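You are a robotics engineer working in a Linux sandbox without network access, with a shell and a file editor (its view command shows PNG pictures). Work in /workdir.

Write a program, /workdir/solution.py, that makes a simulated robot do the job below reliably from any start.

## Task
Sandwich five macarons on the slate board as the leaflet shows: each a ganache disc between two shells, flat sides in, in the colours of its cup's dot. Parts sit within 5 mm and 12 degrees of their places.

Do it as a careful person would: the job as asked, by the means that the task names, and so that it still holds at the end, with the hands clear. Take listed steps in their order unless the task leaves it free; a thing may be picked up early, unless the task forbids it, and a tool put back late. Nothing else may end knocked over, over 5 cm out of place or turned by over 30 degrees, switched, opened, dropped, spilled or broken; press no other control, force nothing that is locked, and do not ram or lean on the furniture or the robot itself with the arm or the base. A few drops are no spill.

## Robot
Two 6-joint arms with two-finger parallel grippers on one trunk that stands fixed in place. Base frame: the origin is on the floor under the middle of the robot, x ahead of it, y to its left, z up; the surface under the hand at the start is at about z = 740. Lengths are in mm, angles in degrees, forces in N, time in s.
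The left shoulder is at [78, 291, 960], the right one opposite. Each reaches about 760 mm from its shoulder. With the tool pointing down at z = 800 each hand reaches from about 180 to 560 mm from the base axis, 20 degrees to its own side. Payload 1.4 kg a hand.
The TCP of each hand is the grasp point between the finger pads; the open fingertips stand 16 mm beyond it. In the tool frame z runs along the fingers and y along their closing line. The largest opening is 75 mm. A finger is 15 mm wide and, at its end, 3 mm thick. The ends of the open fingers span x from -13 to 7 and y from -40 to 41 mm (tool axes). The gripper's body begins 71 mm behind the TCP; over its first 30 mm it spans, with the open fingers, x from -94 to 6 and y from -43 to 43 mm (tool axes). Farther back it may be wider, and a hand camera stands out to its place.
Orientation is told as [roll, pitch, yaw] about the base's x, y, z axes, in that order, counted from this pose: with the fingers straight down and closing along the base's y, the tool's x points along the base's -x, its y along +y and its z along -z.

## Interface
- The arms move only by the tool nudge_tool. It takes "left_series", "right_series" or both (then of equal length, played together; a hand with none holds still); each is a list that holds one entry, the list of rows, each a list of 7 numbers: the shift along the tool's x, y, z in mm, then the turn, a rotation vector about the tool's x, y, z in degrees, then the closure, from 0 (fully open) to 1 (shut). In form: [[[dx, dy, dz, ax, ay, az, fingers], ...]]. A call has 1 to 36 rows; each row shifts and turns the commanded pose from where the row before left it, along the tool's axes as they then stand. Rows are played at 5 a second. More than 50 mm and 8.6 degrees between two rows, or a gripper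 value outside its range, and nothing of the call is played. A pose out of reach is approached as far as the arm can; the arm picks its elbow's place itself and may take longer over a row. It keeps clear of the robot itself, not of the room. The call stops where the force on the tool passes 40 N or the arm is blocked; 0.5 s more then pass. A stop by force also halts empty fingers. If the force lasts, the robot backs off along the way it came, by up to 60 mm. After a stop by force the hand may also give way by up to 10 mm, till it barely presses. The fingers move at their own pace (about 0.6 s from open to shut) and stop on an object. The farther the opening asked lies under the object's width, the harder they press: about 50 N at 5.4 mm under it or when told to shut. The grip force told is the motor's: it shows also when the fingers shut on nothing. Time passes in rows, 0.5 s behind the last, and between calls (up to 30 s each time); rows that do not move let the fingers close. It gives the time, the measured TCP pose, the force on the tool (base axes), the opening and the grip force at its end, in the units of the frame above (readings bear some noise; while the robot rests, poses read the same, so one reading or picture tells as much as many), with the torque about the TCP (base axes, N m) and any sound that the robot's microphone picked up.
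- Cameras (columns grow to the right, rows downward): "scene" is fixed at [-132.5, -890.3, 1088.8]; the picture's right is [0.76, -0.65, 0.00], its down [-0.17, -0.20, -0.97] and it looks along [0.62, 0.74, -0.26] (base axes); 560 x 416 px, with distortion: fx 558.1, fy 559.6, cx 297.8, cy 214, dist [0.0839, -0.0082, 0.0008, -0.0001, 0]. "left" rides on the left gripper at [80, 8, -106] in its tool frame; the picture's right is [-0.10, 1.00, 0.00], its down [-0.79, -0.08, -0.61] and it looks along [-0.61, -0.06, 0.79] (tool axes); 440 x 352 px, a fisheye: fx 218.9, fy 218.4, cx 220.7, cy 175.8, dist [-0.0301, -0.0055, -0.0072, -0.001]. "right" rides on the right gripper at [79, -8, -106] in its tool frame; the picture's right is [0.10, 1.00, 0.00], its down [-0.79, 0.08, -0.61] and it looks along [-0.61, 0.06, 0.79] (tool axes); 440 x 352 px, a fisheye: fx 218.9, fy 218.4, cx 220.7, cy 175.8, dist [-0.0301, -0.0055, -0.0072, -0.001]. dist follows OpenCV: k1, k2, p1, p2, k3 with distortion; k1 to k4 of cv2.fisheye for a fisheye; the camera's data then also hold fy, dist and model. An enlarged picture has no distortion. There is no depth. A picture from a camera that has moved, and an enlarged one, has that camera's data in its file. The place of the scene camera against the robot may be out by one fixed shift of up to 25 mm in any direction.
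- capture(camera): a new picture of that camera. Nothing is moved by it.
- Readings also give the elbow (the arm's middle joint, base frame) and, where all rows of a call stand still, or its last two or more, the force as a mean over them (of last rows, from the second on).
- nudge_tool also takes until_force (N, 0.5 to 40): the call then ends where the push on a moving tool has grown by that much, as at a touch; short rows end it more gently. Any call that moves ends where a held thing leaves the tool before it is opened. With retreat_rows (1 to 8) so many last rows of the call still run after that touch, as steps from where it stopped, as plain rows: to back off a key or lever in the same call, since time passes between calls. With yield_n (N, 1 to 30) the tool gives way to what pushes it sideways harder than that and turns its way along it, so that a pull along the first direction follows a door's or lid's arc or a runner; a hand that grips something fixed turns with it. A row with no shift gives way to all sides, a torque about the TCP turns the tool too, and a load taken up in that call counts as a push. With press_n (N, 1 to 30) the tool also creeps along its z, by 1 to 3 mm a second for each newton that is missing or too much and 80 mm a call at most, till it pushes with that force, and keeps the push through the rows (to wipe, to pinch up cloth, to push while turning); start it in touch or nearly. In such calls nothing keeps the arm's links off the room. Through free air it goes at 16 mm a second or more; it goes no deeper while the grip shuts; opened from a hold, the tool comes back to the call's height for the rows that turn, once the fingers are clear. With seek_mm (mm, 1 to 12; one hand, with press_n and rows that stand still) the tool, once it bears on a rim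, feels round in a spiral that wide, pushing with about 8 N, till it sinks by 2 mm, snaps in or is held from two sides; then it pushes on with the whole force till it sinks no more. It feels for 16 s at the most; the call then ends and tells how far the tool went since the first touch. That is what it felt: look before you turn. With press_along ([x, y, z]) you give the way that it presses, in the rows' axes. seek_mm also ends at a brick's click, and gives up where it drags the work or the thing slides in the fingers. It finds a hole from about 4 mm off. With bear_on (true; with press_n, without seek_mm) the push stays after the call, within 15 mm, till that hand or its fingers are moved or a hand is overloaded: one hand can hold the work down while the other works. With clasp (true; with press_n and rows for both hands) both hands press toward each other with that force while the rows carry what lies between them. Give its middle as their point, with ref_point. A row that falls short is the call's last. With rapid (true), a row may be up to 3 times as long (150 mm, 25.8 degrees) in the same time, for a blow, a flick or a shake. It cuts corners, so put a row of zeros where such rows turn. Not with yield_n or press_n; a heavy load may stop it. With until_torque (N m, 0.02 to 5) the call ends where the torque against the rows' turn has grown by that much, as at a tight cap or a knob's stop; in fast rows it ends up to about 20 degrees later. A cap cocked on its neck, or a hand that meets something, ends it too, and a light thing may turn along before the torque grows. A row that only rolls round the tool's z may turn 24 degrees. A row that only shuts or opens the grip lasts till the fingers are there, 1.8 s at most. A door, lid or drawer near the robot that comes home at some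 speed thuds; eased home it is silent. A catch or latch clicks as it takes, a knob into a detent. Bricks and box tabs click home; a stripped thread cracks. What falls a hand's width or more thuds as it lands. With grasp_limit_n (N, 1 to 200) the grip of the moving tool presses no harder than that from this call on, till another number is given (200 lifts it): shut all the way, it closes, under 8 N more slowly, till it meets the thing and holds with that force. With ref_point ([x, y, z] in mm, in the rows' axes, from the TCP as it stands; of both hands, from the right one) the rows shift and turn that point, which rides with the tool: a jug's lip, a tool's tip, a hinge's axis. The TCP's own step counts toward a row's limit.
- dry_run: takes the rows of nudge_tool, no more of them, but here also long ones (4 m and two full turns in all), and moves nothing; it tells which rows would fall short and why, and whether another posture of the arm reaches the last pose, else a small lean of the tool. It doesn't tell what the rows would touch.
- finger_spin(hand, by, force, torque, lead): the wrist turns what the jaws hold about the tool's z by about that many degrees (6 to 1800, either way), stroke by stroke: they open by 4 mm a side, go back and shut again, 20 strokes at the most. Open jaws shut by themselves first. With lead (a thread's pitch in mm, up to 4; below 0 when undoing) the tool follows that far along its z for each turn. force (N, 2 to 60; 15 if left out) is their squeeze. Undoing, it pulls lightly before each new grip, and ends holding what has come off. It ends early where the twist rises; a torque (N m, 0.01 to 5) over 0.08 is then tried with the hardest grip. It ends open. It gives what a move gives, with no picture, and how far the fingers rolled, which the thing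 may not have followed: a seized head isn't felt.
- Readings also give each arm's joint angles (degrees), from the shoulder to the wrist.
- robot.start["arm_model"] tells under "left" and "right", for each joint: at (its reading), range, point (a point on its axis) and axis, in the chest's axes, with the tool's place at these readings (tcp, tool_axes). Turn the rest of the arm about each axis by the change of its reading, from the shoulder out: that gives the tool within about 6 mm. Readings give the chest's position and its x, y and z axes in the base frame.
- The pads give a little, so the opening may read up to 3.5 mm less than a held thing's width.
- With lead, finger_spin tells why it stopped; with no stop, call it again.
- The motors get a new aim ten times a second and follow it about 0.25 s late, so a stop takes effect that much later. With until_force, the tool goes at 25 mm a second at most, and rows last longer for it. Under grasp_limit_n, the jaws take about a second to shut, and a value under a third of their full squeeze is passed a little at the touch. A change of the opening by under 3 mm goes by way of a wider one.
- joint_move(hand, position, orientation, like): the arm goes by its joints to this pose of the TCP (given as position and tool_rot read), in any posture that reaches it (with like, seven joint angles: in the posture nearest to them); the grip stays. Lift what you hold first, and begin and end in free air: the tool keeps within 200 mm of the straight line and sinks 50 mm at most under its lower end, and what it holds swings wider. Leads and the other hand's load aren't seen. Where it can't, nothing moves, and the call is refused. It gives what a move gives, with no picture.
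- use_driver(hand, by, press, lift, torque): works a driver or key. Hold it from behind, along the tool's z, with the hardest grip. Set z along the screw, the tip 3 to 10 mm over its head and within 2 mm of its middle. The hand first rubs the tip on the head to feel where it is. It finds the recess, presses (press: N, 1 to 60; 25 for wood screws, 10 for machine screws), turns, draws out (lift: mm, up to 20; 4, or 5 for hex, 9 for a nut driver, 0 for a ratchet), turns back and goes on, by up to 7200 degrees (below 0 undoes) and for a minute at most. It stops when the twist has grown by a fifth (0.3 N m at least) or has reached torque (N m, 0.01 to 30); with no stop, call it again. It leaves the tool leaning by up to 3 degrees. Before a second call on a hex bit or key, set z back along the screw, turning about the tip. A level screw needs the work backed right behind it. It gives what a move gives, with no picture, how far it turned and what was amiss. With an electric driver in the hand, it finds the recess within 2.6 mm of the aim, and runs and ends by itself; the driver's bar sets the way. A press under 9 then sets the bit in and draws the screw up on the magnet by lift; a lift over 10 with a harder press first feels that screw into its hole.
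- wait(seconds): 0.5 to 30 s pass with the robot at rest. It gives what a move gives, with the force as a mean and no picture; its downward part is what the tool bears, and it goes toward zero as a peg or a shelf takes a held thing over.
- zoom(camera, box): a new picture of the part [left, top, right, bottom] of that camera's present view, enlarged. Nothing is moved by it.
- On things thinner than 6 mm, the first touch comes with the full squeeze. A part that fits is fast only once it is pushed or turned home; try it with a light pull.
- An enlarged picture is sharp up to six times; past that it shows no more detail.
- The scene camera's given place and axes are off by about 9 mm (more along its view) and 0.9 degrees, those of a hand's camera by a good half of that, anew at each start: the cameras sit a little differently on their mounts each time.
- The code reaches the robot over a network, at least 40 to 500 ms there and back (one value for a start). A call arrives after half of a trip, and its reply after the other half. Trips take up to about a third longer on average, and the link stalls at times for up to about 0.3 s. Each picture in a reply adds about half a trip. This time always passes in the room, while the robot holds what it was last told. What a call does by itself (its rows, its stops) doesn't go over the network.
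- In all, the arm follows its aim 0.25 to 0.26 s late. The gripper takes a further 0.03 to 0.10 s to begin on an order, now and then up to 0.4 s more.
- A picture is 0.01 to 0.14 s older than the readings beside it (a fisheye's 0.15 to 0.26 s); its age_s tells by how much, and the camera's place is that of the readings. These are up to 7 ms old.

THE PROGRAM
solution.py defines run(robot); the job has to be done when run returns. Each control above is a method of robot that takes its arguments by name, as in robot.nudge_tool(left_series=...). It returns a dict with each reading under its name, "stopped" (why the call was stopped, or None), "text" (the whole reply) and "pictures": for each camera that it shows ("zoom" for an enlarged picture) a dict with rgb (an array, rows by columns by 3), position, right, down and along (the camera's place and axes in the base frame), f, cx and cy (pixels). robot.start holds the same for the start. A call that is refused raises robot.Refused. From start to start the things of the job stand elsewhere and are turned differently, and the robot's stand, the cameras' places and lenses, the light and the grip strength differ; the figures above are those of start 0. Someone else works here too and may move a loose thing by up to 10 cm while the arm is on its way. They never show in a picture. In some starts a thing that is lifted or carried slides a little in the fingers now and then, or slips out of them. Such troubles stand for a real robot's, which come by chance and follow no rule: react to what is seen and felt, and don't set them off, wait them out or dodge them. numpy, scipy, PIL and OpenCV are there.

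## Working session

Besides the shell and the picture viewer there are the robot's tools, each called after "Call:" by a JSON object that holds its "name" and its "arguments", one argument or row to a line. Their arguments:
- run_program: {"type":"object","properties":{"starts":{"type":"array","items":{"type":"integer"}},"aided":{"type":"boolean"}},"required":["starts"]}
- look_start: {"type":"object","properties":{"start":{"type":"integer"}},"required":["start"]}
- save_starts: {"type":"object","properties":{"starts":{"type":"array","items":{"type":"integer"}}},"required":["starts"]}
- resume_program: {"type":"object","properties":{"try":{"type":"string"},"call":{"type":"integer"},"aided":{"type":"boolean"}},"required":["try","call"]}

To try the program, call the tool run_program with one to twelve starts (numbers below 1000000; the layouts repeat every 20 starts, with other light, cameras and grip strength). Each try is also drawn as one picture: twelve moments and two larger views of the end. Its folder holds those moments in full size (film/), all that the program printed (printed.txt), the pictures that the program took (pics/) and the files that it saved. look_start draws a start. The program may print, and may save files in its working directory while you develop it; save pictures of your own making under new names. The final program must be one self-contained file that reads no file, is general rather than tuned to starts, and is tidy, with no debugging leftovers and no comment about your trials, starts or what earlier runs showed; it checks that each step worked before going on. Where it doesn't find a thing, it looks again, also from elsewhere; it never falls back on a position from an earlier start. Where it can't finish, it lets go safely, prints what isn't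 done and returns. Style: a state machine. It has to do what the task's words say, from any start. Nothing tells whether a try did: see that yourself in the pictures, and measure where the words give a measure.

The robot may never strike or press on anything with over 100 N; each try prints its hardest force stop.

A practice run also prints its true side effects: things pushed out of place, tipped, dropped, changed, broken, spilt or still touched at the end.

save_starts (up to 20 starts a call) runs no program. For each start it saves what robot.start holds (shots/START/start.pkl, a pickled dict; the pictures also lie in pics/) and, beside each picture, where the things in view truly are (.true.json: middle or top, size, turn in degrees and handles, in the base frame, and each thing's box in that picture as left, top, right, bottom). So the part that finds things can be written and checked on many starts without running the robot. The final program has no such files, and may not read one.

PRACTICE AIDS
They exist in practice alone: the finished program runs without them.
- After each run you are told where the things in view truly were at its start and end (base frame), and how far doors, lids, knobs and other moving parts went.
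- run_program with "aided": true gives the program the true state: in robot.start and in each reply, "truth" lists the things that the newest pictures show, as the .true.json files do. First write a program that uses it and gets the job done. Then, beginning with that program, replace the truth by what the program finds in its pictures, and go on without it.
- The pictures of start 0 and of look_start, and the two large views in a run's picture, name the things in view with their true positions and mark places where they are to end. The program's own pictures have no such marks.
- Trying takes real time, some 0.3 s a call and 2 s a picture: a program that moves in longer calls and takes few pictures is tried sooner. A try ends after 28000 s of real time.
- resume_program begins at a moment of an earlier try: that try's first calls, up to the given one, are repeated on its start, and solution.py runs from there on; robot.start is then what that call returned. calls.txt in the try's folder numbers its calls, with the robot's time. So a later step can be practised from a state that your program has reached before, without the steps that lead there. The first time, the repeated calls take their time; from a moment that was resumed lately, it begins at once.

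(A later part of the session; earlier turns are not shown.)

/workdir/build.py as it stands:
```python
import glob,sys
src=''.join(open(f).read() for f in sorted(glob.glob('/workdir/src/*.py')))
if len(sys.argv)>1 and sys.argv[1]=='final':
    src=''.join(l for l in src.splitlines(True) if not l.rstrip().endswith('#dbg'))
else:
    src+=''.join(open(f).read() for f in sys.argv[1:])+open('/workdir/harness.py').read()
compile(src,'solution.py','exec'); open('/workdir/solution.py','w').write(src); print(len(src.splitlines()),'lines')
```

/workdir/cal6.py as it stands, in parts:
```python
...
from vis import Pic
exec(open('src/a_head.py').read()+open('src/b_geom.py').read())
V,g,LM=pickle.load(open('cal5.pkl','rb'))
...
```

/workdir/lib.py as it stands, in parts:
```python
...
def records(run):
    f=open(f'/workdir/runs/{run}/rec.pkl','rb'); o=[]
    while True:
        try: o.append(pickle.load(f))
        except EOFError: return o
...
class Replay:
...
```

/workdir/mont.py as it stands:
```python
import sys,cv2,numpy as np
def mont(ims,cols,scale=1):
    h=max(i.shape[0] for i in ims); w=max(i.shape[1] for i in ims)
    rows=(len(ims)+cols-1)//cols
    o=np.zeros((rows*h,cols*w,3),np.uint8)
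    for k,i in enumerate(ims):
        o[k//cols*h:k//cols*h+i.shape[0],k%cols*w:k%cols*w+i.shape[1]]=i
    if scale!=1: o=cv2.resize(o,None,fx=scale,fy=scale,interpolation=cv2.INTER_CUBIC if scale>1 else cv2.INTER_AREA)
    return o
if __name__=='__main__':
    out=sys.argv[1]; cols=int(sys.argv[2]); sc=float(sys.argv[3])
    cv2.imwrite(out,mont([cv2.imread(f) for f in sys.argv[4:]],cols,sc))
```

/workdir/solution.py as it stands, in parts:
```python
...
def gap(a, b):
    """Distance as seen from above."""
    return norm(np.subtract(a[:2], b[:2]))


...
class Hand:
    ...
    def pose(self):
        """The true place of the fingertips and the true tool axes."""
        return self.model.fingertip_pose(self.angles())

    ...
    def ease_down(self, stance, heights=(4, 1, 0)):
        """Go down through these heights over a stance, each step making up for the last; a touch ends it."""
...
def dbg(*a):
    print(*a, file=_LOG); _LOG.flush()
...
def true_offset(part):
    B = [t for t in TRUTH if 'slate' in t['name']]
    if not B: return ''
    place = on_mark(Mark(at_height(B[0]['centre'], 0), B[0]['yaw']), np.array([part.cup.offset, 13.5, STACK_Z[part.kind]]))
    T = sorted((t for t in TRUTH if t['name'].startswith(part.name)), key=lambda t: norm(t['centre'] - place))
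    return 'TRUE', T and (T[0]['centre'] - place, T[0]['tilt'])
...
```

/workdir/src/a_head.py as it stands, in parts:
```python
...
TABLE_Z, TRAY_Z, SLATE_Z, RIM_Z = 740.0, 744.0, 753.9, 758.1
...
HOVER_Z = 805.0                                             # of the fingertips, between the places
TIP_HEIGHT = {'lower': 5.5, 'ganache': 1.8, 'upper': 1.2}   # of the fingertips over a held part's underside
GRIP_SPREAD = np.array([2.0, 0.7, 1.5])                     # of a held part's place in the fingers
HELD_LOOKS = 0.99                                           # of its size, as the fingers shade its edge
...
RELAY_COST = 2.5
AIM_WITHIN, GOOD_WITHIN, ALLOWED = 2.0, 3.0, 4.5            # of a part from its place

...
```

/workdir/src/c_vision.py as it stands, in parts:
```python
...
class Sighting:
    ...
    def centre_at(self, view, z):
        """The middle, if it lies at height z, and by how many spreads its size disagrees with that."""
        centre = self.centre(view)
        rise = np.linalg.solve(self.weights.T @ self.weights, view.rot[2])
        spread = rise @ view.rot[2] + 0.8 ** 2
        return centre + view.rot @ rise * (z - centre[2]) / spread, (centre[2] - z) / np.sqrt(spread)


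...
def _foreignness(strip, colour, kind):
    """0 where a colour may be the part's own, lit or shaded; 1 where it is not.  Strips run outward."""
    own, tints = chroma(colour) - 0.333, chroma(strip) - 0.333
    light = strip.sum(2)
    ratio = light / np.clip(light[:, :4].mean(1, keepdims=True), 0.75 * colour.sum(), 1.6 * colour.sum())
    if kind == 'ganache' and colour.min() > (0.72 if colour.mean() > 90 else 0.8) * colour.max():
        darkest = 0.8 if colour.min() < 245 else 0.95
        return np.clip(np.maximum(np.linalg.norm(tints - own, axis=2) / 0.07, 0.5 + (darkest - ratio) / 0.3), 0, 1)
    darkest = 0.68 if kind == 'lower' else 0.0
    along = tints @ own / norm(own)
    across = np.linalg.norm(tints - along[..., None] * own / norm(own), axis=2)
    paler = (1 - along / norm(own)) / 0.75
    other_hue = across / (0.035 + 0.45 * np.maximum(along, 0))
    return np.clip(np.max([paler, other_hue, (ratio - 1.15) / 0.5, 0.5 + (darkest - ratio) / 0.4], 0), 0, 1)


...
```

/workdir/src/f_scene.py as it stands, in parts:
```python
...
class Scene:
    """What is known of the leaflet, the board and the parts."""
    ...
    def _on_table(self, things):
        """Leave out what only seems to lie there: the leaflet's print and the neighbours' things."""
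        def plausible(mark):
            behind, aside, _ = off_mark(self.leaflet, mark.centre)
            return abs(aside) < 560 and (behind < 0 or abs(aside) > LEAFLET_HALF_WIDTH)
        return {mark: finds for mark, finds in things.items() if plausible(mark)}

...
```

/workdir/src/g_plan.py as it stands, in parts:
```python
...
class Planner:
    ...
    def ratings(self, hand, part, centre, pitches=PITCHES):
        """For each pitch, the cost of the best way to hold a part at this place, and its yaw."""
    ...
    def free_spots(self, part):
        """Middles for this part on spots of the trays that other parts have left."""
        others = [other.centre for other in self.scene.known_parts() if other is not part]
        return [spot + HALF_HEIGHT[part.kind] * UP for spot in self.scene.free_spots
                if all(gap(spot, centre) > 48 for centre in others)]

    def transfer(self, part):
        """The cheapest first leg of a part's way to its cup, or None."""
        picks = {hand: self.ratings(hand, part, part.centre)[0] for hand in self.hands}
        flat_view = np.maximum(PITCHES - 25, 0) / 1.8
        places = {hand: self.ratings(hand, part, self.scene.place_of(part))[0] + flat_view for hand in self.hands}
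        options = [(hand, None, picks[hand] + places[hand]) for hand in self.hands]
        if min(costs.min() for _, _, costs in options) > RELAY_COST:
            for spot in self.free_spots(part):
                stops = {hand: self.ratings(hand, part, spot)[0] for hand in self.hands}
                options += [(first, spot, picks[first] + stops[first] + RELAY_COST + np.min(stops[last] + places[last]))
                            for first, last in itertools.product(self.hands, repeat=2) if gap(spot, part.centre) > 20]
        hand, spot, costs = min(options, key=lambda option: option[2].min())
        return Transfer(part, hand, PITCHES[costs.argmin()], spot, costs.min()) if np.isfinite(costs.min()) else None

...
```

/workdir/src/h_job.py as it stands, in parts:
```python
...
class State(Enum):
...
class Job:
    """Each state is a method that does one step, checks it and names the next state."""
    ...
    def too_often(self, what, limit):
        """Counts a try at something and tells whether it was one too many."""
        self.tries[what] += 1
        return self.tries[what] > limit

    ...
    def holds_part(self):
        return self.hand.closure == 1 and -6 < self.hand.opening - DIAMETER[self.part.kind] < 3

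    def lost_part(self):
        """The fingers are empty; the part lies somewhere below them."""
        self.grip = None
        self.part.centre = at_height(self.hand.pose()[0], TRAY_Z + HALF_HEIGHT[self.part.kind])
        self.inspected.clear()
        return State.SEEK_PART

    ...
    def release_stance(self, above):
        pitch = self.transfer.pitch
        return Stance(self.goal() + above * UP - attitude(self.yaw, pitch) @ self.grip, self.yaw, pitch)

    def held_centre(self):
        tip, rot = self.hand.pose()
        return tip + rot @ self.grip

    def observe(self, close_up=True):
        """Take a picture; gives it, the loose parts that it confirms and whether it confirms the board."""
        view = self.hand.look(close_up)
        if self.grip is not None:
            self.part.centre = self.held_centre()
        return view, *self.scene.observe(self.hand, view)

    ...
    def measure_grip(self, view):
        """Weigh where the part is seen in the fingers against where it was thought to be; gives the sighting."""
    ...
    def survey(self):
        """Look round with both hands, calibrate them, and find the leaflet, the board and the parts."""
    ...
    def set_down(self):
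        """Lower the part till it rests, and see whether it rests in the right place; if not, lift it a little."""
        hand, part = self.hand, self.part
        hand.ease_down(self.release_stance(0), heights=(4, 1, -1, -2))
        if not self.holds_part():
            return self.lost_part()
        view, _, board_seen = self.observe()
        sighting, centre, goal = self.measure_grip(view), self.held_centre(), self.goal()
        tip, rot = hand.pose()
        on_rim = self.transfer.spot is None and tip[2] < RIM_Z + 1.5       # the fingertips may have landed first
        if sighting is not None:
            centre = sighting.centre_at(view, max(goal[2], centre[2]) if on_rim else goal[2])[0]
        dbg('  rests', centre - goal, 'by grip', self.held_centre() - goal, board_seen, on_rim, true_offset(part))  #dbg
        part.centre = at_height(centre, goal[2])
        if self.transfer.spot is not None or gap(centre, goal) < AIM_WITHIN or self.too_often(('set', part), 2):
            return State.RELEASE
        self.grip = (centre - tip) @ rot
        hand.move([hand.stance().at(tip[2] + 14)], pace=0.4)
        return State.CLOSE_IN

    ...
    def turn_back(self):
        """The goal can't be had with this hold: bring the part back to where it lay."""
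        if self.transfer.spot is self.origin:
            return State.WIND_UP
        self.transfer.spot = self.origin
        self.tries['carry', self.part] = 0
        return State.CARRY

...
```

```bash
cd /workdir; python3 - <<'EOF'
import re
def sub(f,a,b):
    s=open(f).read(); assert s.count(a)==1,(f,a,s.count(a)); open(f,'w').write(s.replace(a,b))
sub('src/c_vision.py',"darkest = 0.68 if kind == 'lower' else 0.0","darkest = 0.0 if kind == 'upper' else 0.68")
sub('src/a_head.py',"'upper': 1.2}   # of the fingertips over a held part's underside\n",
"""'upper': 2.0}   # of the fingertips over a held part's underside
# Steps by which a part goes down onto its goal.  An upper shell isn't pressed: it would drag the ganache along.
SET_HEIGHTS = {'lower': (4, 1, -1, -2), 'ganache': (4, 1, -1, -2), 'upper': (4, 1, 1)}
""")
sub('src/a_head.py',"2.0, 3.0, 4.5 ","2.0, 3.0, 4.0 ")
sub('src/h_job.py','''        """Lower the part till it rests, and see whether it rests in the right place; if not, lift it a little."""
        hand, part = self.hand, self.part
        hand.ease_down(self.release_stance(0), heights=(4, 1, -1, -2))
        if not self.holds_part():
            return self.lost_part()
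        view, _, board_seen = self.observe()
        sighting, centre, goal = self.measure_grip(view), self.held_centre(), self.goal()
        tip, rot = hand.pose()
        on_rim = self.transfer.spot is None and tip[2] < RIM_Z + 1.5       # the fingertips may have landed first
        if sighting is not None:
            centre = sighting.centre_at(view, max(goal[2], centre[2]) if on_rim else goal[2])[0]
        dbg('  rests', centre - goal, 'by grip', self.held_centre() - goal, board_seen, on_rim, true_offset(part))  #dbg
''','''        """Lower the part onto its goal and see whether it is in the right place; if not, lift it a little."""
        hand, part = self.hand, self.part
        hand.ease_down(self.release_stance(0), SET_HEIGHTS[part.kind])
        if not self.holds_part():
            return self.lost_part()
        view = self.observe()[0]
        sighting, centre, goal = self.measure_grip(view), self.held_centre(), self.goal()
        tip, rot = hand.pose()
        if sighting is not None:
            centre = sighting.centre_at(view, goal[2] if part.kind == 'ganache' else max(goal[2], centre[2]))[0]
        dbg('  rests', centre - goal, 'by grip', self.held_centre() - goal, true_offset(part))  #dbg
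''')
sub('src/h_job.py','''        """The goal can't be had with this hold: bring the part back to where it lay."""
        if self.transfer.spot is self.origin:
            return State.WIND_UP
        self.transfer.spot = self.origin
        self.tries['carry', self.part] = 0
''','''        """The goal can't be had with this hold: bring the part to a free spot, or else back to where it lay."""
        if self.too_often(('back', self.part), 4):
            return State.WIND_UP
        spot = self.planner.resting_spot(self.hand, self.part, self.transfer.pitch)
        self.transfer.spot = self.origin if spot is None else spot
        self.tries['carry', self.part] = 0
''')
sub('src/g_plan.py','''    def transfer(self, part):
''','''    def resting_spot(self, hand, part, pitch):
        """The free spot where this hand can best lay down the part that it holds, or None."""
        rated = [(self.ratings(hand, part, spot, [pitch])[0][0] + gap(spot, part.centre) / 200, spot)
                 for spot in self.free_spots(part)]
        cost, spot = min(rated, key=lambda pair: pair[0], default=(np.inf, None))
        return spot if np.isfinite(cost) else None

    def transfer(self, part):
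''')
EOF
python3 build.py; python3 -c "import ast;ast.parse(open('solution.py').read())"; grep -n "survey\|leaflet\|find " runs/015_start14/log.txt | head -50 | cut -c1-120; grep -c "== SURVEY" runs/015_*/log.txt
```

```text
1839 lines
18:leaflet ('0.88 0.53', array([ 537. , -203.7,    0. ]), 2.0)
77:leaflet ('0.93 0.51', array([ 533., -211.,    0.]), 0.0)
119:  find green lower shell [592.7  65.5   0. ] 0.23 1.00
120:  find yellow lower shell [394.1  63.    0. ] 0.52 1.00
121:  find purple lower shell [527.2  64.4   0. ] 0.56 1.00
122:  find brown lower shell [658.5  66.    0. ] 0.65 0.78
123:  find blue lower shell [461.3  64.    0. ] 0.44 1.00
124:  find chocolate ganache [ 410.4 -580.3    0. ] 0.54 0.28
125:  find mango ganache [ 336.7 -498.6    0. ] 1.17 0.00
126:  find vanilla ganache [ 341.3 -567.6    0. ] 0.81 0.00
127:  find caramel ganache [ 472.9 -492.3    0. ] 0.77 -1.00
128:  find raspberry ganache [ 405.1 -495.9    0. ] 0.75 -0.77
129:  find green upper shell [588.6 132.7   0. ] 0.71 0.17
130:  find yellow upper shell [391.9 129.6   0. ] 0.44 -1.00
131:  find purple upper shell [523.  131.6   0. ] 0.78 -1.00
132:  find brown upper shell [654.6 133.4   0. ] 0.79 -0.91
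133:  find blue upper shell [457.5 130.6   0. ] 0.55 -1.00
134:leaflet ('0.93 0.49', array([ 533., -208.,    0.]), 0.0)
205:  find blue lower shell [397.9  82.2   0. ] 1.58 0.34
1382:  find raspberry ganache [ 426.2 -344.3    0. ] 9.60 0.00
runs/015_start1/log.txt:1
runs/015_start12/log.txt:1
runs/015_start14/log.txt:2
runs/015_start17/log.txt:1
runs/015_start2/log.txt:1
runs/015_start20/log.txt:1
runs/015_start23/log.txt:1
runs/015_start26/log.txt:1
runs/015_start28/log.txt:1
runs/015_start33/log.txt:1
runs/015_start35/log.txt:1
runs/015_start9/log.txt:1
```

```bash
cd /workdir; cat > t45.py <<'EOF'
from lib import *
import lib
R=records('015_start14'); rob=Replay(R); job=Job(rob)
orig=Scene.read_board
def rb(self,things,views):
    r=orig(self,things,views)
    print('read_board',r,[(f[0][1].sort,m.centre[:2].round(),len(f)) for m,f in self._on_table(things).items() if f[0][1].sort!='disc'])
    return r
Scene.read_board=rb
print(job.survey(),[h.model.fingertips for h in (job.left,job.right)])
print([ (t['name'],t['centre'],t['yaw']) for t in R[0][2]['truth'] if 'slate' in t['name']])
EOF
python3 t45.py; sed -n 185,215p runs/015_start14/log.txt | cut -c1-150
```

```text
State.SURVEY [array([[ -3.15, -16.75, 141.26]]), None]
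[('slate board', [451.0, -194.0, 749.0], -79.0)]
 move r 2 {'grasp_limit_n': 10} t 190.5 F [-4.4, 1.0, 6.8] w 50.4 0.1  
 move r 5 {} t 192.1 F [1.1, -0.2, -1.6] w 50.8 0.0  
   to [ 422.  -130.5  805. ] 25 15 miss [ 2.  -2.7 -2.9]
== CHECK yellow lower shell
 pic 100 zoom right
  obs ['yell 1.0', 'blul 1.0', 'puru -1.0'] 9 drift [ 0.  -0.9 -1. ] z [-1.1 -0.8 -0.4 -0.4 -0.3 -0.1 -0.1 -0.2  0.3]
  board 6 of 6 [ 0.   0.1 -0. ] [0.1 0.1 0. ]
  check [-0.2  0.4 -0.2] 1.0 ('TRUE', (array([-0.7, -0.4, -0.7]), 179))
== CHOOSE yellow lower shell
  plan blue lower shell right 20.0 None 0.34722222222222227
== APPROACH blue lower shell
 move r 8 {} t 195.9 F [-2.2, -2.7, 0.4] w 53.6 0.1  
   to [456.2  68.  805. ] 43 20 miss [ 1.7  0.5 -1.3]
 pic 102 zoom right
  obs [] 0 drift [0. 0. 0.] z []
== SEEK_PART blue lower shell
 move r 3 {} t 197.6 F [3.7, 2.1, 0.4] w 74.9 0.0  
   to [458.7  70.2 855. ] 43 25 miss [-0.3 -1.9 -3.2]
 pic 104 capture right
  obs ['grel 1.0', 'purl 1.0', 'brol 0.8', 'greu 0.2', 'yelu -1.0', 'puru -1.0', 'bluu -1.0'] 7 drift [-1.2  0.2 -0.6] z [ 0.3 -1.2 -1.4 -0.5  2.7  0.
  find blue lower shell [397.9  82.2   0. ] 1.58 0.34
== CHOOSE blue lower shell
  plan blue lower shell right 15.0 None 0.0
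== APPROACH blue lower shell
 move r 4 {} t 200.9 F [-1.4, -2.4, 0.6] w 53.6 0.0  
   to [395.3  79.3 805. ] 49 15 miss [-0.   2.3  1.3]
 pic 106 zoom right
  obs ['purl 1.0', 'blul 1.0', 'yelu -1.0', 'bluu -1.0'] 4 drift [-0.6  0.4  0.1] z [-0.1 -0.5  1.5  0.4]
 move r 5 {} t 202.9 F [0.6, 0.7, 0.4] w 53.6 0.1  
   to [395.4  78.  758.9] 49 15 miss [-0.8 -2.3 -1.8]
 pic 108 zoom right
```

Call:
{"name": "run_program", "arguments": {
  "starts": [4,5,7,10,11,16,18,19,14,28,33,20],
  "aided": true
}}

```text
start 4: the program ran to its end; ended at 631 s after 423 calls; force stops 0; side effects: none; picture: runs/016_start4/film.png
truly, at the start (base frame, mm): slate board middle [378.0, -137.0, 749.0], turned -83.0 degrees; green shell middle [494.0, 131.0, 749.0], turned 90.0 degrees; chocolate ganache disc middle [405.0, -545.0, 748.0], turned -82.0 degrees; green shell middle [492.0, 216.0, 749.0], turned 25.0 degrees; yellow shell middle [293.0, 132.0, 749.0], turned 90.0 degrees; mango ganache disc middle [329.0, -489.0, 748.0], turned -82.0 degrees; yellow shell middle [293.0, 200.0, 749.0], turned -90.0 degrees; purple shell middle [427.0, 132.0, 749.0], turned 90.0 degrees; vanilla ganache disc middle [338.0, -554.0, 748.0], turned -82.0 degrees; purple shell middle [427.0, 200.0, 749.0], turned -90.0 degrees; brown shell middle [561.0, 131.0, 749.0], turned 90.0 degrees; caramel ganache disc middle [462.0, -470.0, 748.0], turned -82.0 degrees; brown shell middle [561.0, 199.0, 749.0], turned -90.0 degrees; blue shell middle [360.0, 132.0, 749.0], turned 90.0 degrees; raspberry ganache disc middle [395.0, -480.0, 748.0], turned -82.0 degrees; blue shell middle [360.0, 200.0, 749.0], turned -90.0 degrees
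truly, at the end (base frame, mm): slate board middle [379.0, -137.0, 749.0], turned -83.0 degrees; green shell middle [374.0, -5.0, 759.0], turned 97.0 degrees; chocolate ganache disc middle [375.0, -4.0, 768.0], turned -3.0 degrees; green shell middle [376.0, -5.0, 778.0], turned 1.0 degrees; yellow shell middle [383.0, -70.0, 759.0], turned 64.0 degrees; mango ganache disc middle [383.0, -70.0, 768.0], turned -10.0 degrees; yellow shell middle [384.0, -71.0, 778.0], turned -99.0 degrees; purple shell middle [391.0, -136.0, 759.0], turned 62.0 degrees; vanilla ganache disc middle [393.0, -134.0, 768.0], turned -12.0 degrees; purple shell middle [392.0, -136.0, 778.0], turned -127.0 degrees; brown shell middle [400.0, -201.0, 759.0], turned 26.0 degrees; caramel ganache disc middle [402.0, -202.0, 768.0], turned -42.0 degrees; brown shell middle [401.0, -201.0, 778.0], turned -162.0 degrees; blue shell middle [409.0, -266.0, 759.0], turned 40.0 degrees; raspberry ganache disc middle [408.0, -267.0, 768.0], turned -49.0 degrees; blue shell middle [408.0, -267.0, 778.0], turned -144.0 degrees

start 5: the program ran to its end; ended at 741 s after 430 calls; force stops 0; side effects: none; picture: runs/016_start5/film.png
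truly, at the start (base frame, mm): slate board middle [342.0, -207.0, 749.0], turned -91.0 degrees; green shell middle [483.0, 93.0, 749.0], turned 89.0 degrees; chocolate ganache disc middle [357.0, -599.0, 748.0], turned -84.0 degrees; green shell middle [484.0, 161.0, 749.0], turned -91.0 degrees; yellow shell middle [282.0, 98.0, 749.0], turned 89.0 degrees; mango ganache disc middle [283.0, -541.0, 748.0], turned -84.0 degrees; yellow shell middle [284.0, 166.0, 749.0], turned -91.0 degrees; purple shell middle [416.0, 95.0, 749.0], turned 89.0 degrees; vanilla ganache disc middle [290.0, -606.0, 748.0], turned -84.0 degrees; purple shell middle [417.0, 163.0, 749.0], turned -91.0 degrees; brown shell middle [550.0, 92.0, 749.0], turned 89.0 degrees; caramel ganache disc middle [432.0, -507.0, 748.0], turned -20.0 degrees; brown shell middle [551.0, 160.0, 749.0], turned -91.0 degrees; blue shell middle [349.0, 96.0, 749.0], turned 89.0 degrees; raspberry ganache disc middle [350.0, -533.0, 748.0], turned -84.0 degrees; blue shell middle [350.0, 164.0, 749.0], turned -91.0 degrees
truly, at the end (base frame, mm): slate board middle [342.0, -207.0, 749.0], turned -91.0 degrees; green shell middle [357.0, -75.0, 759.0], turned 33.0 degrees; chocolate ganache disc middle [357.0, -75.0, 768.0], turned 1.0 degrees; green shell middle [358.0, -75.0, 778.0], turned -126.0 degrees; yellow shell middle [356.0, -141.0, 759.0], turned 57.0 degrees; mango ganache disc middle [357.0, -140.0, 768.0], turned -10.0 degrees; yellow shell middle [357.0, -142.0, 778.0], turned -128.0 degrees; purple shell middle [355.0, -207.0, 759.0], turned 59.0 degrees; vanilla ganache disc middle [357.0, -206.0, 768.0], turned -12.0 degrees; purple shell middle [355.0, -208.0, 778.0], turned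 -126.0 degrees; brown shell middle [355.0, -273.0, 759.0], turned 22.0 degrees; caramel ganache disc middle [355.0, -273.0, 768.0], turned 14.0 degrees; brown shell middle [355.0, -274.0, 778.0], turned -162.0 degrees; blue shell middle [353.0, -339.0, 759.0], turned 25.0 degrees; raspberry ganache disc middle [352.0, -340.0, 768.0], turned -52.0 degrees; blue shell middle [353.0, -339.0, 778.0], turned -158.0 degrees

start 7: the program ran to its end; ended at 680 s after 419 calls; force stops 0; side effects: none; picture: runs/016_start7/film.png
truly, at the start (base frame, mm): slate board middle [418.0, -240.0, 749.0], turned -82.0 degrees; green shell middle [519.0, 93.0, 749.0], turned 92.0 degrees; chocolate ganache disc middle [469.0, -567.0, 748.0], turned -78.0 degrees; green shell middle [516.0, 160.0, 749.0], turned -88.0 degrees; yellow shell middle [318.0, 84.0, 749.0], turned 92.0 degrees; mango ganache disc middle [390.0, -516.0, 748.0], turned -78.0 degrees; yellow shell middle [315.0, 152.0, 749.0], turned -88.0 degrees; purple shell middle [452.0, 90.0, 749.0], turned 92.0 degrees; vanilla ganache disc middle [403.0, -580.0, 748.0], turned -78.0 degrees; purple shell middle [449.0, 158.0, 749.0], turned -88.0 degrees; brown shell middle [586.0, 95.0, 749.0], turned 92.0 degrees; caramel ganache disc middle [521.0, -488.0, 748.0], turned -78.0 degrees; brown shell middle [583.0, 163.0, 749.0], turned -88.0 degrees; blue shell middle [385.0, 87.0, 749.0], turned 92.0 degrees; raspberry ganache disc middle [455.0, -502.0, 748.0], turned -78.0 degrees; blue shell middle [382.0, 155.0, 749.0], turned -88.0 degrees
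truly, at the end (base frame, mm): slate board middle [418.0, -240.0, 749.0], turned -82.0 degrees; green shell middle [413.0, -107.0, 759.0], turned 99.0 degrees; chocolate ganache disc middle [413.0, -109.0, 768.0], turned -16.0 degrees; green shell middle [414.0, -106.0, 778.0], turned -120.0 degrees; yellow shell middle [422.0, -173.0, 759.0], turned 56.0 degrees; mango ganache disc middle [421.0, -172.0, 768.0], turned -27.0 degrees; yellow shell middle [425.0, -171.0, 778.0], turned -129.0 degrees; purple shell middle [431.0, -236.0, 760.0], turned 59.0 degrees; vanilla ganache disc middle [431.0, -239.0, 769.0], turned -28.0 degrees; purple shell middle [430.0, -238.0, 778.0], turned -155.0 degrees; brown shell middle [440.0, -303.0, 759.0], turned 3.0 degrees; caramel ganache disc middle [441.0, -303.0, 768.0], turned -57.0 degrees; brown shell middle [440.0, -303.0, 778.0], turned 177.0 degrees; blue shell middle [449.0, -368.0, 759.0], turned 33.0 degrees; raspberry ganache disc middle [449.0, -369.0, 768.0], turned -62.0 degrees; blue shell middle [449.0, -368.0, 778.0], turned -146.0 degrees

start 10: the program ran to its end; ended at 792 s after 502 calls; force stops 0; side effects: none; picture: runs/016_start10/film.png
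truly, at the start (base frame, mm): slate board middle [415.0, -121.0, 749.0], turned -94.0 degrees; green shell middle [524.0, 194.0, 749.0], turned 81.0 degrees; chocolate ganache disc middle [400.0, -490.0, 748.0], turned -83.0 degrees; green shell middle [535.0, 261.0, 749.0], turned -99.0 degrees; yellow shell middle [326.0, 225.0, 749.0], turned 81.0 degrees; mango ganache disc middle [326.0, -432.0, 748.0], turned -83.0 degrees; yellow shell middle [336.0, 293.0, 749.0], turned -99.0 degrees; purple shell middle [458.0, 204.0, 749.0], turned 81.0 degrees; vanilla ganache disc middle [334.0, -498.0, 748.0], turned -83.0 degrees; purple shell middle [469.0, 271.0, 749.0], turned -99.0 degrees; brown shell middle [590.0, 183.0, 749.0], turned 81.0 degrees; caramel ganache disc middle [459.0, -416.0, 748.0], turned -83.0 degrees; brown shell middle [601.0, 250.0, 749.0], turned -99.0 degrees; blue shell middle [392.0, 215.0, 749.0], turned 81.0 degrees; raspberry ganache disc middle [393.0, -424.0, 748.0], turned -83.0 degrees; blue shell middle [403.0, 282.0, 749.0], turned -99.0 degrees
truly, at the end (base frame, mm): slate board middle [415.0, -121.0, 749.0], turned -94.0 degrees; green shell middle [438.0, 10.0, 759.0], turned 28.0 degrees; chocolate ganache disc middle [439.0, 8.0, 768.0], turned -13.0 degrees; green shell middle [440.0, 9.0, 778.0], turned -133.0 degrees; yellow shell middle [433.0, -56.0, 759.0], turned 53.0 degrees; mango ganache disc middle [434.0, -55.0, 768.0], turned -23.0 degrees; yellow shell middle [433.0, -56.0, 778.0], turned -142.0 degrees; purple shell middle [429.0, -122.0, 759.0], turned 41.0 degrees; vanilla ganache disc middle [431.0, -124.0, 768.0], turned -21.0 degrees; purple shell middle [428.0, -122.0, 778.0], turned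 -145.0 degrees; brown shell middle [424.0, -187.0, 759.0], turned 77.0 degrees; caramel ganache disc middle [424.0, -188.0, 768.0], turned -49.0 degrees; brown shell middle [424.0, -188.0, 778.0], turned 158.0 degrees; blue shell middle [419.0, -254.0, 759.0], turned 22.0 degrees; raspberry ganache disc middle [419.0, -253.0, 768.0], turned -55.0 degrees; blue shell middle [419.0, -254.0, 778.0], turned 161.0 degrees

start 11: the program ran to its end; ended at 671 s after 440 calls; force stops 0; side effects: none; picture: runs/016_start11/film.png
truly, at the start (base frame, mm): slate board middle [387.0, -198.0, 749.0], turned -78.0 degrees; green shell middle [478.0, 139.0, 749.0], turned 81.0 degrees; chocolate ganache disc middle [468.0, -533.0, 748.0], turned -84.0 degrees; green shell middle [488.0, 207.0, 749.0], turned -99.0 degrees; yellow shell middle [279.0, 171.0, 749.0], turned 81.0 degrees; mango ganache disc middle [377.0, -467.0, 748.0], turned -111.0 degrees; yellow shell middle [275.0, 248.0, 749.0], turned 57.0 degrees; purple shell middle [412.0, 150.0, 749.0], turned 81.0 degrees; vanilla ganache disc middle [403.0, -558.0, 748.0], turned -27.0 degrees; purple shell middle [422.0, 217.0, 749.0], turned -99.0 degrees; brown shell middle [544.0, 129.0, 749.0], turned 81.0 degrees; caramel ganache disc middle [527.0, -460.0, 748.0], turned -84.0 degrees; brown shell middle [555.0, 196.0, 749.0], turned -99.0 degrees; blue shell middle [345.0, 160.0, 749.0], turned 81.0 degrees; raspberry ganache disc middle [461.0, -467.0, 748.0], turned -84.0 degrees; blue shell middle [356.0, 228.0, 749.0], turned -99.0 degrees
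truly, at the end (base frame, mm): slate board middle [387.0, -198.0, 749.0], turned -78.0 degrees; green shell middle [373.0, -66.0, 759.0], turned 53.0 degrees; chocolate ganache disc middle [374.0, -65.0, 768.0], turned -20.0 degrees; green shell middle [374.0, -65.0, 778.0], turned -136.0 degrees; yellow shell middle [279.0, 171.0, 749.0], turned 81.0 degrees; mango ganache disc middle [384.0, -131.0, 771.0], turned -58.0 degrees; yellow shell middle [387.0, -133.0, 762.0], turned 57.0 degrees; purple shell middle [400.0, -195.0, 759.0], turned 46.0 degrees; vanilla ganache disc middle [402.0, -194.0, 768.0], turned 26.0 degrees; purple shell middle [399.0, -197.0, 778.0], turned -151.0 degrees; brown shell middle [413.0, -260.0, 759.0], turned -11.0 degrees; caramel ganache disc middle [414.0, -262.0, 768.0], turned -59.0 degrees; brown shell middle [413.0, -261.0, 778.0], turned -162.0 degrees; blue shell middle [427.0, -325.0, 759.0], turned 20.0 degrees; raspberry ganache disc middle [426.0, -325.0, 768.0], turned -65.0 degrees; blue shell middle [425.0, -324.0, 778.0], turned -172.0 degrees
Not done: the yellow upper shell is not in its place; the yellow upper shell lies the wrong side up.

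start 16: the program ran to its end; ended at 619 s after 430 calls; force stops 0; side effects: none; picture: runs/016_start16/film.png
truly, at the start (base frame, mm): slate board middle [329.0, -208.0, 749.0], turned -98.0 degrees; green shell middle [444.0, 96.0, 749.0], turned 87.0 degrees; chocolate ganache disc middle [470.0, -567.0, 748.0], turned -80.0 degrees; green shell middle [447.0, 164.0, 749.0], turned -93.0 degrees; yellow shell middle [243.0, 106.0, 749.0], turned 87.0 degrees; mango ganache disc middle [382.0, -501.0, 748.0], turned 39.0 degrees; yellow shell middle [246.0, 174.0, 749.0], turned -93.0 degrees; purple shell middle [377.0, 99.0, 749.0], turned 87.0 degrees; vanilla ganache disc middle [404.0, -578.0, 748.0], turned -80.0 degrees; purple shell middle [373.0, 172.0, 749.0], turned 10.0 degrees; brown shell middle [511.0, 93.0, 749.0], turned 87.0 degrees; caramel ganache disc middle [525.0, -491.0, 748.0], turned -80.0 degrees; brown shell middle [514.0, 160.0, 749.0], turned -93.0 degrees; blue shell middle [310.0, 102.0, 749.0], turned 87.0 degrees; raspberry ganache disc middle [459.0, -502.0, 748.0], turned -80.0 degrees; blue shell middle [313.0, 170.0, 749.0], turned -93.0 degrees
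truly, at the end (base frame, mm): slate board middle [329.0, -208.0, 749.0], turned -98.0 degrees; green shell middle [361.0, -80.0, 759.0], turned 91.0 degrees; chocolate ganache disc middle [360.0, -81.0, 768.0], turned -19.0 degrees; green shell middle [362.0, -79.0, 778.0], turned -121.0 degrees; yellow shell middle [352.0, -145.0, 759.0], turned 49.0 degrees; mango ganache disc middle [352.0, -144.0, 768.0], turned 98.0 degrees; yellow shell middle [352.0, -144.0, 778.0], turned -134.0 degrees; purple shell middle [342.0, -210.0, 759.0], turned 53.0 degrees; vanilla ganache disc middle [343.0, -210.0, 768.0], turned -24.0 degrees; purple shell middle [343.0, -210.0, 778.0], turned -29.0 degrees; brown shell middle [333.0, -276.0, 759.0], turned 3.0 degrees; caramel ganache disc middle [335.0, -275.0, 768.0], turned -69.0 degrees; brown shell middle [334.0, -276.0, 778.0], turned -170.0 degrees; blue shell middle [323.0, -341.0, 759.0], turned 20.0 degrees; raspberry ganache disc middle [323.0, -341.0, 768.0], turned -77.0 degrees; blue shell middle [324.0, -341.0, 778.0], turned -163.0 degrees

start 18: the program ran to its end; ended at 634 s after 411 calls; force stops 0; side effects: none; picture: runs/016_start18/film.png
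truly, at the start (base frame, mm): slate board middle [338.0, -207.0, 749.0], turned -83.0 degrees; green shell middle [502.0, 94.0, 749.0], turned 83.0 degrees; chocolate ganache disc middle [350.0, -571.0, 748.0], turned -99.0 degrees; green shell middle [511.0, 162.0, 749.0], turned -97.0 degrees; yellow shell middle [303.0, 119.0, 749.0], turned 83.0 degrees; mango ganache disc middle [294.0, -495.0, 748.0], turned -99.0 degrees; yellow shell middle [311.0, 187.0, 749.0], turned -97.0 degrees; purple shell middle [436.0, 103.0, 749.0], turned 83.0 degrees; vanilla ganache disc middle [284.0, -560.0, 748.0], turned -99.0 degrees; purple shell middle [444.0, 170.0, 749.0], turned -97.0 degrees; brown shell middle [569.0, 86.0, 749.0], turned 83.0 degrees; caramel ganache disc middle [427.0, -516.0, 748.0], turned -99.0 degrees; brown shell middle [582.0, 169.0, 749.0], turned 15.0 degrees; blue shell middle [369.0, 111.0, 749.0], turned 83.0 degrees; raspberry ganache disc middle [361.0, -505.0, 748.0], turned -99.0 degrees; blue shell middle [378.0, 178.0, 749.0], turned -97.0 degrees
truly, at the end (base frame, mm): slate board middle [338.0, -207.0, 749.0], turned -83.0 degrees; green shell middle [336.0, -74.0, 759.0], turned 22.0 degrees; chocolate ganache disc middle [335.0, -75.0, 768.0], turned -19.0 degrees; green shell middle [336.0, -74.0, 778.0], turned -133.0 degrees; yellow shell middle [343.0, -140.0, 759.0], turned 53.0 degrees; mango ganache disc middle [346.0, -138.0, 768.0], turned -30.0 degrees; yellow shell middle [343.0, -141.0, 778.0], turned -130.0 degrees; purple shell middle [352.0, -205.0, 759.0], turned 54.0 degrees; vanilla ganache disc middle [354.0, -205.0, 768.0], turned -35.0 degrees; purple shell middle [352.0, -205.0, 778.0], turned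 -156.0 degrees; brown shell middle [359.0, -271.0, 759.0], turned 51.0 degrees; caramel ganache disc middle [358.0, -271.0, 768.0], turned -63.0 degrees; brown shell middle [359.0, -271.0, 778.0], turned -64.0 degrees; blue shell middle [367.0, -337.0, 759.0], turned 24.0 degrees; raspberry ganache disc middle [369.0, -336.0, 768.0], turned -64.0 degrees; blue shell middle [366.0, -337.0, 778.0], turned -159.0 degrees

start 19: the program ran to its end; ended at 652 s after 440 calls; force stops 0; side effects: none; picture: runs/016_start19/film.png
truly, at the start (base frame, mm): slate board middle [378.0, -112.0, 749.0], turned -76.0 degrees; green shell middle [542.0, 206.0, 749.0], turned 90.0 degrees; chocolate ganache disc middle [380.0, -464.0, 748.0], turned -99.0 degrees; green shell middle [542.0, 274.0, 749.0], turned -90.0 degrees; yellow shell middle [341.0, 207.0, 749.0], turned 90.0 degrees; mango ganache disc middle [330.0, -373.0, 748.0], turned 56.0 degrees; yellow shell middle [341.0, 275.0, 749.0], turned -90.0 degrees; purple shell middle [475.0, 206.0, 749.0], turned 90.0 degrees; vanilla ganache disc middle [314.0, -453.0, 748.0], turned -99.0 degrees; purple shell middle [475.0, 274.0, 749.0], turned -90.0 degrees; brown shell middle [609.0, 205.0, 749.0], turned 90.0 degrees; caramel ganache disc middle [457.0, -409.0, 748.0], turned -99.0 degrees; brown shell middle [609.0, 273.0, 749.0], turned -90.0 degrees; blue shell middle [408.0, 206.0, 749.0], turned 90.0 degrees; raspberry ganache disc middle [391.0, -399.0, 748.0], turned -99.0 degrees; blue shell middle [408.0, 274.0, 749.0], turned -90.0 degrees
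truly, at the end (base frame, mm): slate board middle [378.0, -112.0, 749.0], turned -76.0 degrees; green shell middle [359.0, 19.0, 759.0], turned 43.0 degrees; chocolate ganache disc middle [357.0, 19.0, 768.0], turned -26.0 degrees; green shell middle [359.0, 20.0, 778.0], turned -129.0 degrees; yellow shell middle [375.0, -45.0, 759.0], turned 61.0 degrees; mango ganache disc middle [374.0, -45.0, 768.0], turned 109.0 degrees; yellow shell middle [375.0, -46.0, 778.0], turned -132.0 degrees; purple shell middle [391.0, -109.0, 759.0], turned 52.0 degrees; vanilla ganache disc middle [393.0, -109.0, 768.0], turned -40.0 degrees; purple shell middle [391.0, -110.0, 778.0], turned -137.0 degrees; brown shell middle [406.0, -173.0, 759.0], turned 49.0 degrees; caramel ganache disc middle [409.0, -173.0, 768.0], turned -65.0 degrees; brown shell middle [406.0, -171.0, 778.0], turned -140.0 degrees; blue shell middle [422.0, -237.0, 759.0], turned 36.0 degrees; raspberry ganache disc middle [424.0, -238.0, 768.0], turned -73.0 degrees; blue shell middle [422.0, -237.0, 778.0], turned -130.0 degrees

start 14: the program ran to its end; ended at 824 s after 512 calls; force stops 0; side effects: none; picture: runs/016_start14/film.png
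truly, at the start (base frame, mm): slate board middle [451.0, -194.0, 749.0], turned -79.0 degrees; green shell middle [615.0, 77.0, 749.0], turned 91.0 degrees; chocolate ganache disc middle [433.0, -571.0, 748.0], turned 142.0 degrees; green shell middle [614.0, 145.0, 749.0], turned -89.0 degrees; yellow shell middle [414.0, 73.0, 749.0], turned 91.0 degrees; mango ganache disc middle [362.0, -491.0, 748.0], turned -87.0 degrees; yellow shell middle [413.0, 141.0, 749.0], turned -89.0 degrees; purple shell middle [548.0, 76.0, 749.0], turned 91.0 degrees; vanilla ganache disc middle [365.0, -557.0, 748.0], turned -87.0 degrees; purple shell middle [547.0, 144.0, 749.0], turned -89.0 degrees; brown shell middle [682.0, 79.0, 749.0], turned 91.0 degrees; caramel ganache disc middle [495.0, -485.0, 748.0], turned -87.0 degrees; brown shell middle [681.0, 147.0, 749.0], turned -89.0 degrees; blue shell middle [481.0, 74.0, 749.0], turned 91.0 degrees; raspberry ganache disc middle [428.0, -488.0, 748.0], turned -87.0 degrees; blue shell middle [480.0, 142.0, 749.0], turned -89.0 degrees
truly, at the end (base frame, mm): slate board middle [452.0, -194.0, 749.0], turned -79.0 degrees; green shell middle [440.0, -61.0, 760.0], turned 96.0 degrees; chocolate ganache disc middle [436.0, -67.0, 769.0], turned -144.0 degrees; green shell middle [437.0, -63.0, 778.0], turned -120.0 degrees; yellow shell middle [451.0, -126.0, 759.0], turned 69.0 degrees; mango ganache disc middle [452.0, -126.0, 768.0], turned -28.0 degrees; yellow shell middle [451.0, -126.0, 778.0], turned -117.0 degrees; purple shell middle [465.0, -191.0, 759.0], turned 63.0 degrees; vanilla ganache disc middle [466.0, -191.0, 768.0], turned -29.0 degrees; purple shell middle [465.0, -191.0, 778.0], turned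 -138.0 degrees; brown shell middle [477.0, -256.0, 759.0], turned 34.0 degrees; caramel ganache disc middle [477.0, -258.0, 768.0], turned -54.0 degrees; brown shell middle [478.0, -257.0, 778.0], turned -152.0 degrees; blue shell middle [490.0, -321.0, 759.0], turned 45.0 degrees; raspberry ganache disc middle [490.0, -321.0, 768.0], turned -61.0 degrees; blue shell middle [490.0, -322.0, 778.0], turned -152.0 degrees

start 28: the program ran to its end; ended at 706 s after 399 calls; force stops 0; side effects: none; picture: runs/016_start28/film.png
truly, at the start (base frame, mm): slate board middle [312.0, -147.0, 749.0], turned -71.0 degrees; green shell middle [467.0, 145.0, 749.0], turned 83.0 degrees; chocolate ganache disc middle [297.0, -542.0, 748.0], turned -90.0 degrees; green shell middle [476.0, 212.0, 749.0], turned -97.0 degrees; yellow shell middle [268.0, 170.0, 749.0], turned 83.0 degrees; mango ganache disc middle [228.0, -490.0, 748.0], turned -94.0 degrees; yellow shell middle [276.0, 237.0, 749.0], turned -97.0 degrees; purple shell middle [401.0, 153.0, 749.0], turned 83.0 degrees; vanilla ganache disc middle [230.0, -542.0, 748.0], turned -90.0 degrees; purple shell middle [409.0, 221.0, 749.0], turned -97.0 degrees; brown shell middle [534.0, 136.0, 749.0], turned 83.0 degrees; caramel ganache disc middle [364.0, -476.0, 748.0], turned -90.0 degrees; brown shell middle [542.0, 204.0, 749.0], turned -97.0 degrees; blue shell middle [334.0, 161.0, 749.0], turned 83.0 degrees; raspberry ganache disc middle [297.0, -476.0, 748.0], turned -90.0 degrees; blue shell middle [343.0, 229.0, 749.0], turned -97.0 degrees
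truly, at the end (base frame, mm): slate board middle [312.0, -147.0, 749.0], turned -71.0 degrees; green shell middle [282.0, -18.0, 759.0], turned 20.0 degrees; chocolate ganache disc middle [283.0, -19.0, 768.0], turned 6.0 degrees; green shell middle [283.0, -19.0, 778.0], turned -140.0 degrees; yellow shell middle [303.0, -80.0, 759.0], turned 58.0 degrees; mango ganache disc middle [304.0, -81.0, 768.0], turned 54.0 degrees; yellow shell middle [304.0, -81.0, 778.0], turned -103.0 degrees; purple shell middle [324.0, -143.0, 759.0], turned 44.0 degrees; vanilla ganache disc middle [326.0, -142.0, 768.0], turned 24.0 degrees; purple shell middle [325.0, -143.0, 778.0], turned -143.0 degrees; brown shell middle [346.0, -206.0, 759.0], turned 29.0 degrees; caramel ganache disc middle [348.0, -207.0, 768.0], turned -40.0 degrees; brown shell middle [347.0, -205.0, 778.0], turned -162.0 degrees; blue shell middle [367.0, -268.0, 759.0], turned 29.0 degrees; raspberry ganache disc middle [366.0, -268.0, 768.0], turned -49.0 degrees; blue shell middle [366.0, -269.0, 778.0], turned -164.0 degrees

start 33: the program ran to its end; ended at 585 s after 401 calls; force stops 0; side effects: none; picture: runs/016_start33/film.png
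truly, at the start (base frame, mm): slate board middle [339.0, -118.0, 749.0], turned -87.0 degrees; green shell middle [418.0, 216.0, 749.0], turned 86.0 degrees; chocolate ganache disc middle [424.0, -485.0, 748.0], turned -93.0 degrees; green shell middle [422.0, 301.0, 749.0], turned 63.0 degrees; yellow shell middle [218.0, 229.0, 749.0], turned 86.0 degrees; mango ganache disc middle [361.0, -415.0, 748.0], turned -93.0 degrees; yellow shell middle [222.0, 297.0, 749.0], turned -94.0 degrees; purple shell middle [351.0, 221.0, 749.0], turned 86.0 degrees; vanilla ganache disc middle [357.0, -481.0, 748.0], turned -93.0 degrees; purple shell middle [356.0, 288.0, 749.0], turned -94.0 degrees; brown shell middle [485.0, 212.0, 749.0], turned 86.0 degrees; caramel ganache disc middle [494.0, -422.0, 748.0], turned -93.0 degrees; brown shell middle [490.0, 280.0, 749.0], turned -94.0 degrees; blue shell middle [285.0, 225.0, 749.0], turned 86.0 degrees; raspberry ganache disc middle [428.0, -419.0, 748.0], turned -93.0 degrees; blue shell middle [289.0, 293.0, 749.0], turned -94.0 degrees
truly, at the end (base frame, mm): slate board middle [339.0, -118.0, 749.0], turned -87.0 degrees; green shell middle [345.0, 14.0, 759.0], turned 63.0 degrees; chocolate ganache disc middle [344.0, 14.0, 768.0], turned -18.0 degrees; green shell middle [345.0, 13.0, 778.0], turned 17.0 degrees; yellow shell middle [349.0, -52.0, 759.0], turned 56.0 degrees; mango ganache disc middle [349.0, -52.0, 768.0], turned -32.0 degrees; yellow shell middle [349.0, -54.0, 778.0], turned 158.0 degrees; purple shell middle [352.0, -118.0, 759.0], turned 47.0 degrees; vanilla ganache disc middle [353.0, -117.0, 768.0], turned -28.0 degrees; purple shell middle [351.0, -117.0, 778.0], turned -150.0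 degrees; brown shell middle [356.0, -183.0, 759.0], turned 23.0 degrees; caramel ganache disc middle [358.0, -183.0, 768.0], turned -56.0 degrees; brown shell middle [355.0, -182.0, 778.0], turned -149.0 degrees; blue shell middle [359.0, -249.0, 759.0], turned 28.0 degrees; raspberry ganache disc middle [360.0, -249.0, 768.0], turned -66.0 degrees; blue shell middle [359.0, -250.0, 778.0], turned 116.0 degrees

start 20: the program ran to its end; ended at 590 s after 421 calls; force stops 0; side effects: none; picture: runs/016_start20/film.png
truly, at the start (base frame, mm): slate board middle [382.0, -237.0, 749.0], turned -107.0 degrees; green shell middle [515.0, 89.0, 749.0], turned 85.0 degrees; chocolate ganache disc middle [464.0, -582.0, 748.0], turned -105.0 degrees; green shell middle [522.0, 156.0, 749.0], turned -95.0 degrees; yellow shell middle [315.0, 108.0, 749.0], turned 85.0 degrees; mango ganache disc middle [401.0, -505.0, 748.0], turned -103.0 degrees; yellow shell middle [322.0, 175.0, 749.0], turned -95.0 degrees; purple shell middle [449.0, 95.0, 749.0], turned 85.0 degrees; vanilla ganache disc middle [400.0, -564.0, 748.0], turned -105.0 degrees; purple shell middle [455.0, 163.0, 749.0], turned -95.0 degrees; brown shell middle [582.0, 82.0, 749.0], turned 85.0 degrees; caramel ganache disc middle [546.0, -535.0, 748.0], turned -105.0 degrees; brown shell middle [588.0, 150.0, 749.0], turned -95.0 degrees; blue shell middle [382.0, 101.0, 749.0], turned 85.0 degrees; raspberry ganache disc middle [481.0, -518.0, 748.0], turned -105.0 degrees; blue shell middle [388.0, 169.0, 749.0], turned -95.0 degrees
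truly, at the end (base frame, mm): slate board middle [382.0, -237.0, 749.0], turned -107.0 degrees; green shell middle [433.0, -115.0, 759.0], turned 90.0 degrees; chocolate ganache disc middle [433.0, -114.0, 768.0], turned -43.0 degrees; green shell middle [434.0, -114.0, 778.0], turned -125.0 degrees; yellow shell middle [414.0, -178.0, 759.0], turned 46.0 degrees; mango ganache disc middle [415.0, -178.0, 768.0], turned -54.0 degrees; yellow shell middle [413.0, -179.0, 778.0], turned -139.0 degrees; purple shell middle [395.0, -241.0, 759.0], turned 50.0 degrees; vanilla ganache disc middle [397.0, -241.0, 768.0], turned -56.0 degrees; purple shell middle [397.0, -241.0, 778.0], turned -161.0 degrees; brown shell middle [375.0, -304.0, 759.0], turned 74.0 degrees; caramel ganache disc middle [377.0, -304.0, 768.0], turned -80.0 degrees; brown shell middle [377.0, -304.0, 778.0], turned 169.0 degrees; blue shell middle [356.0, -368.0, 759.0], turned 21.0 degrees; raspberry ganache disc middle [356.0, -368.0, 768.0], turned -91.0 degrees; blue shell middle [356.0, -368.0, 778.0], turned -163.0 degrees
```

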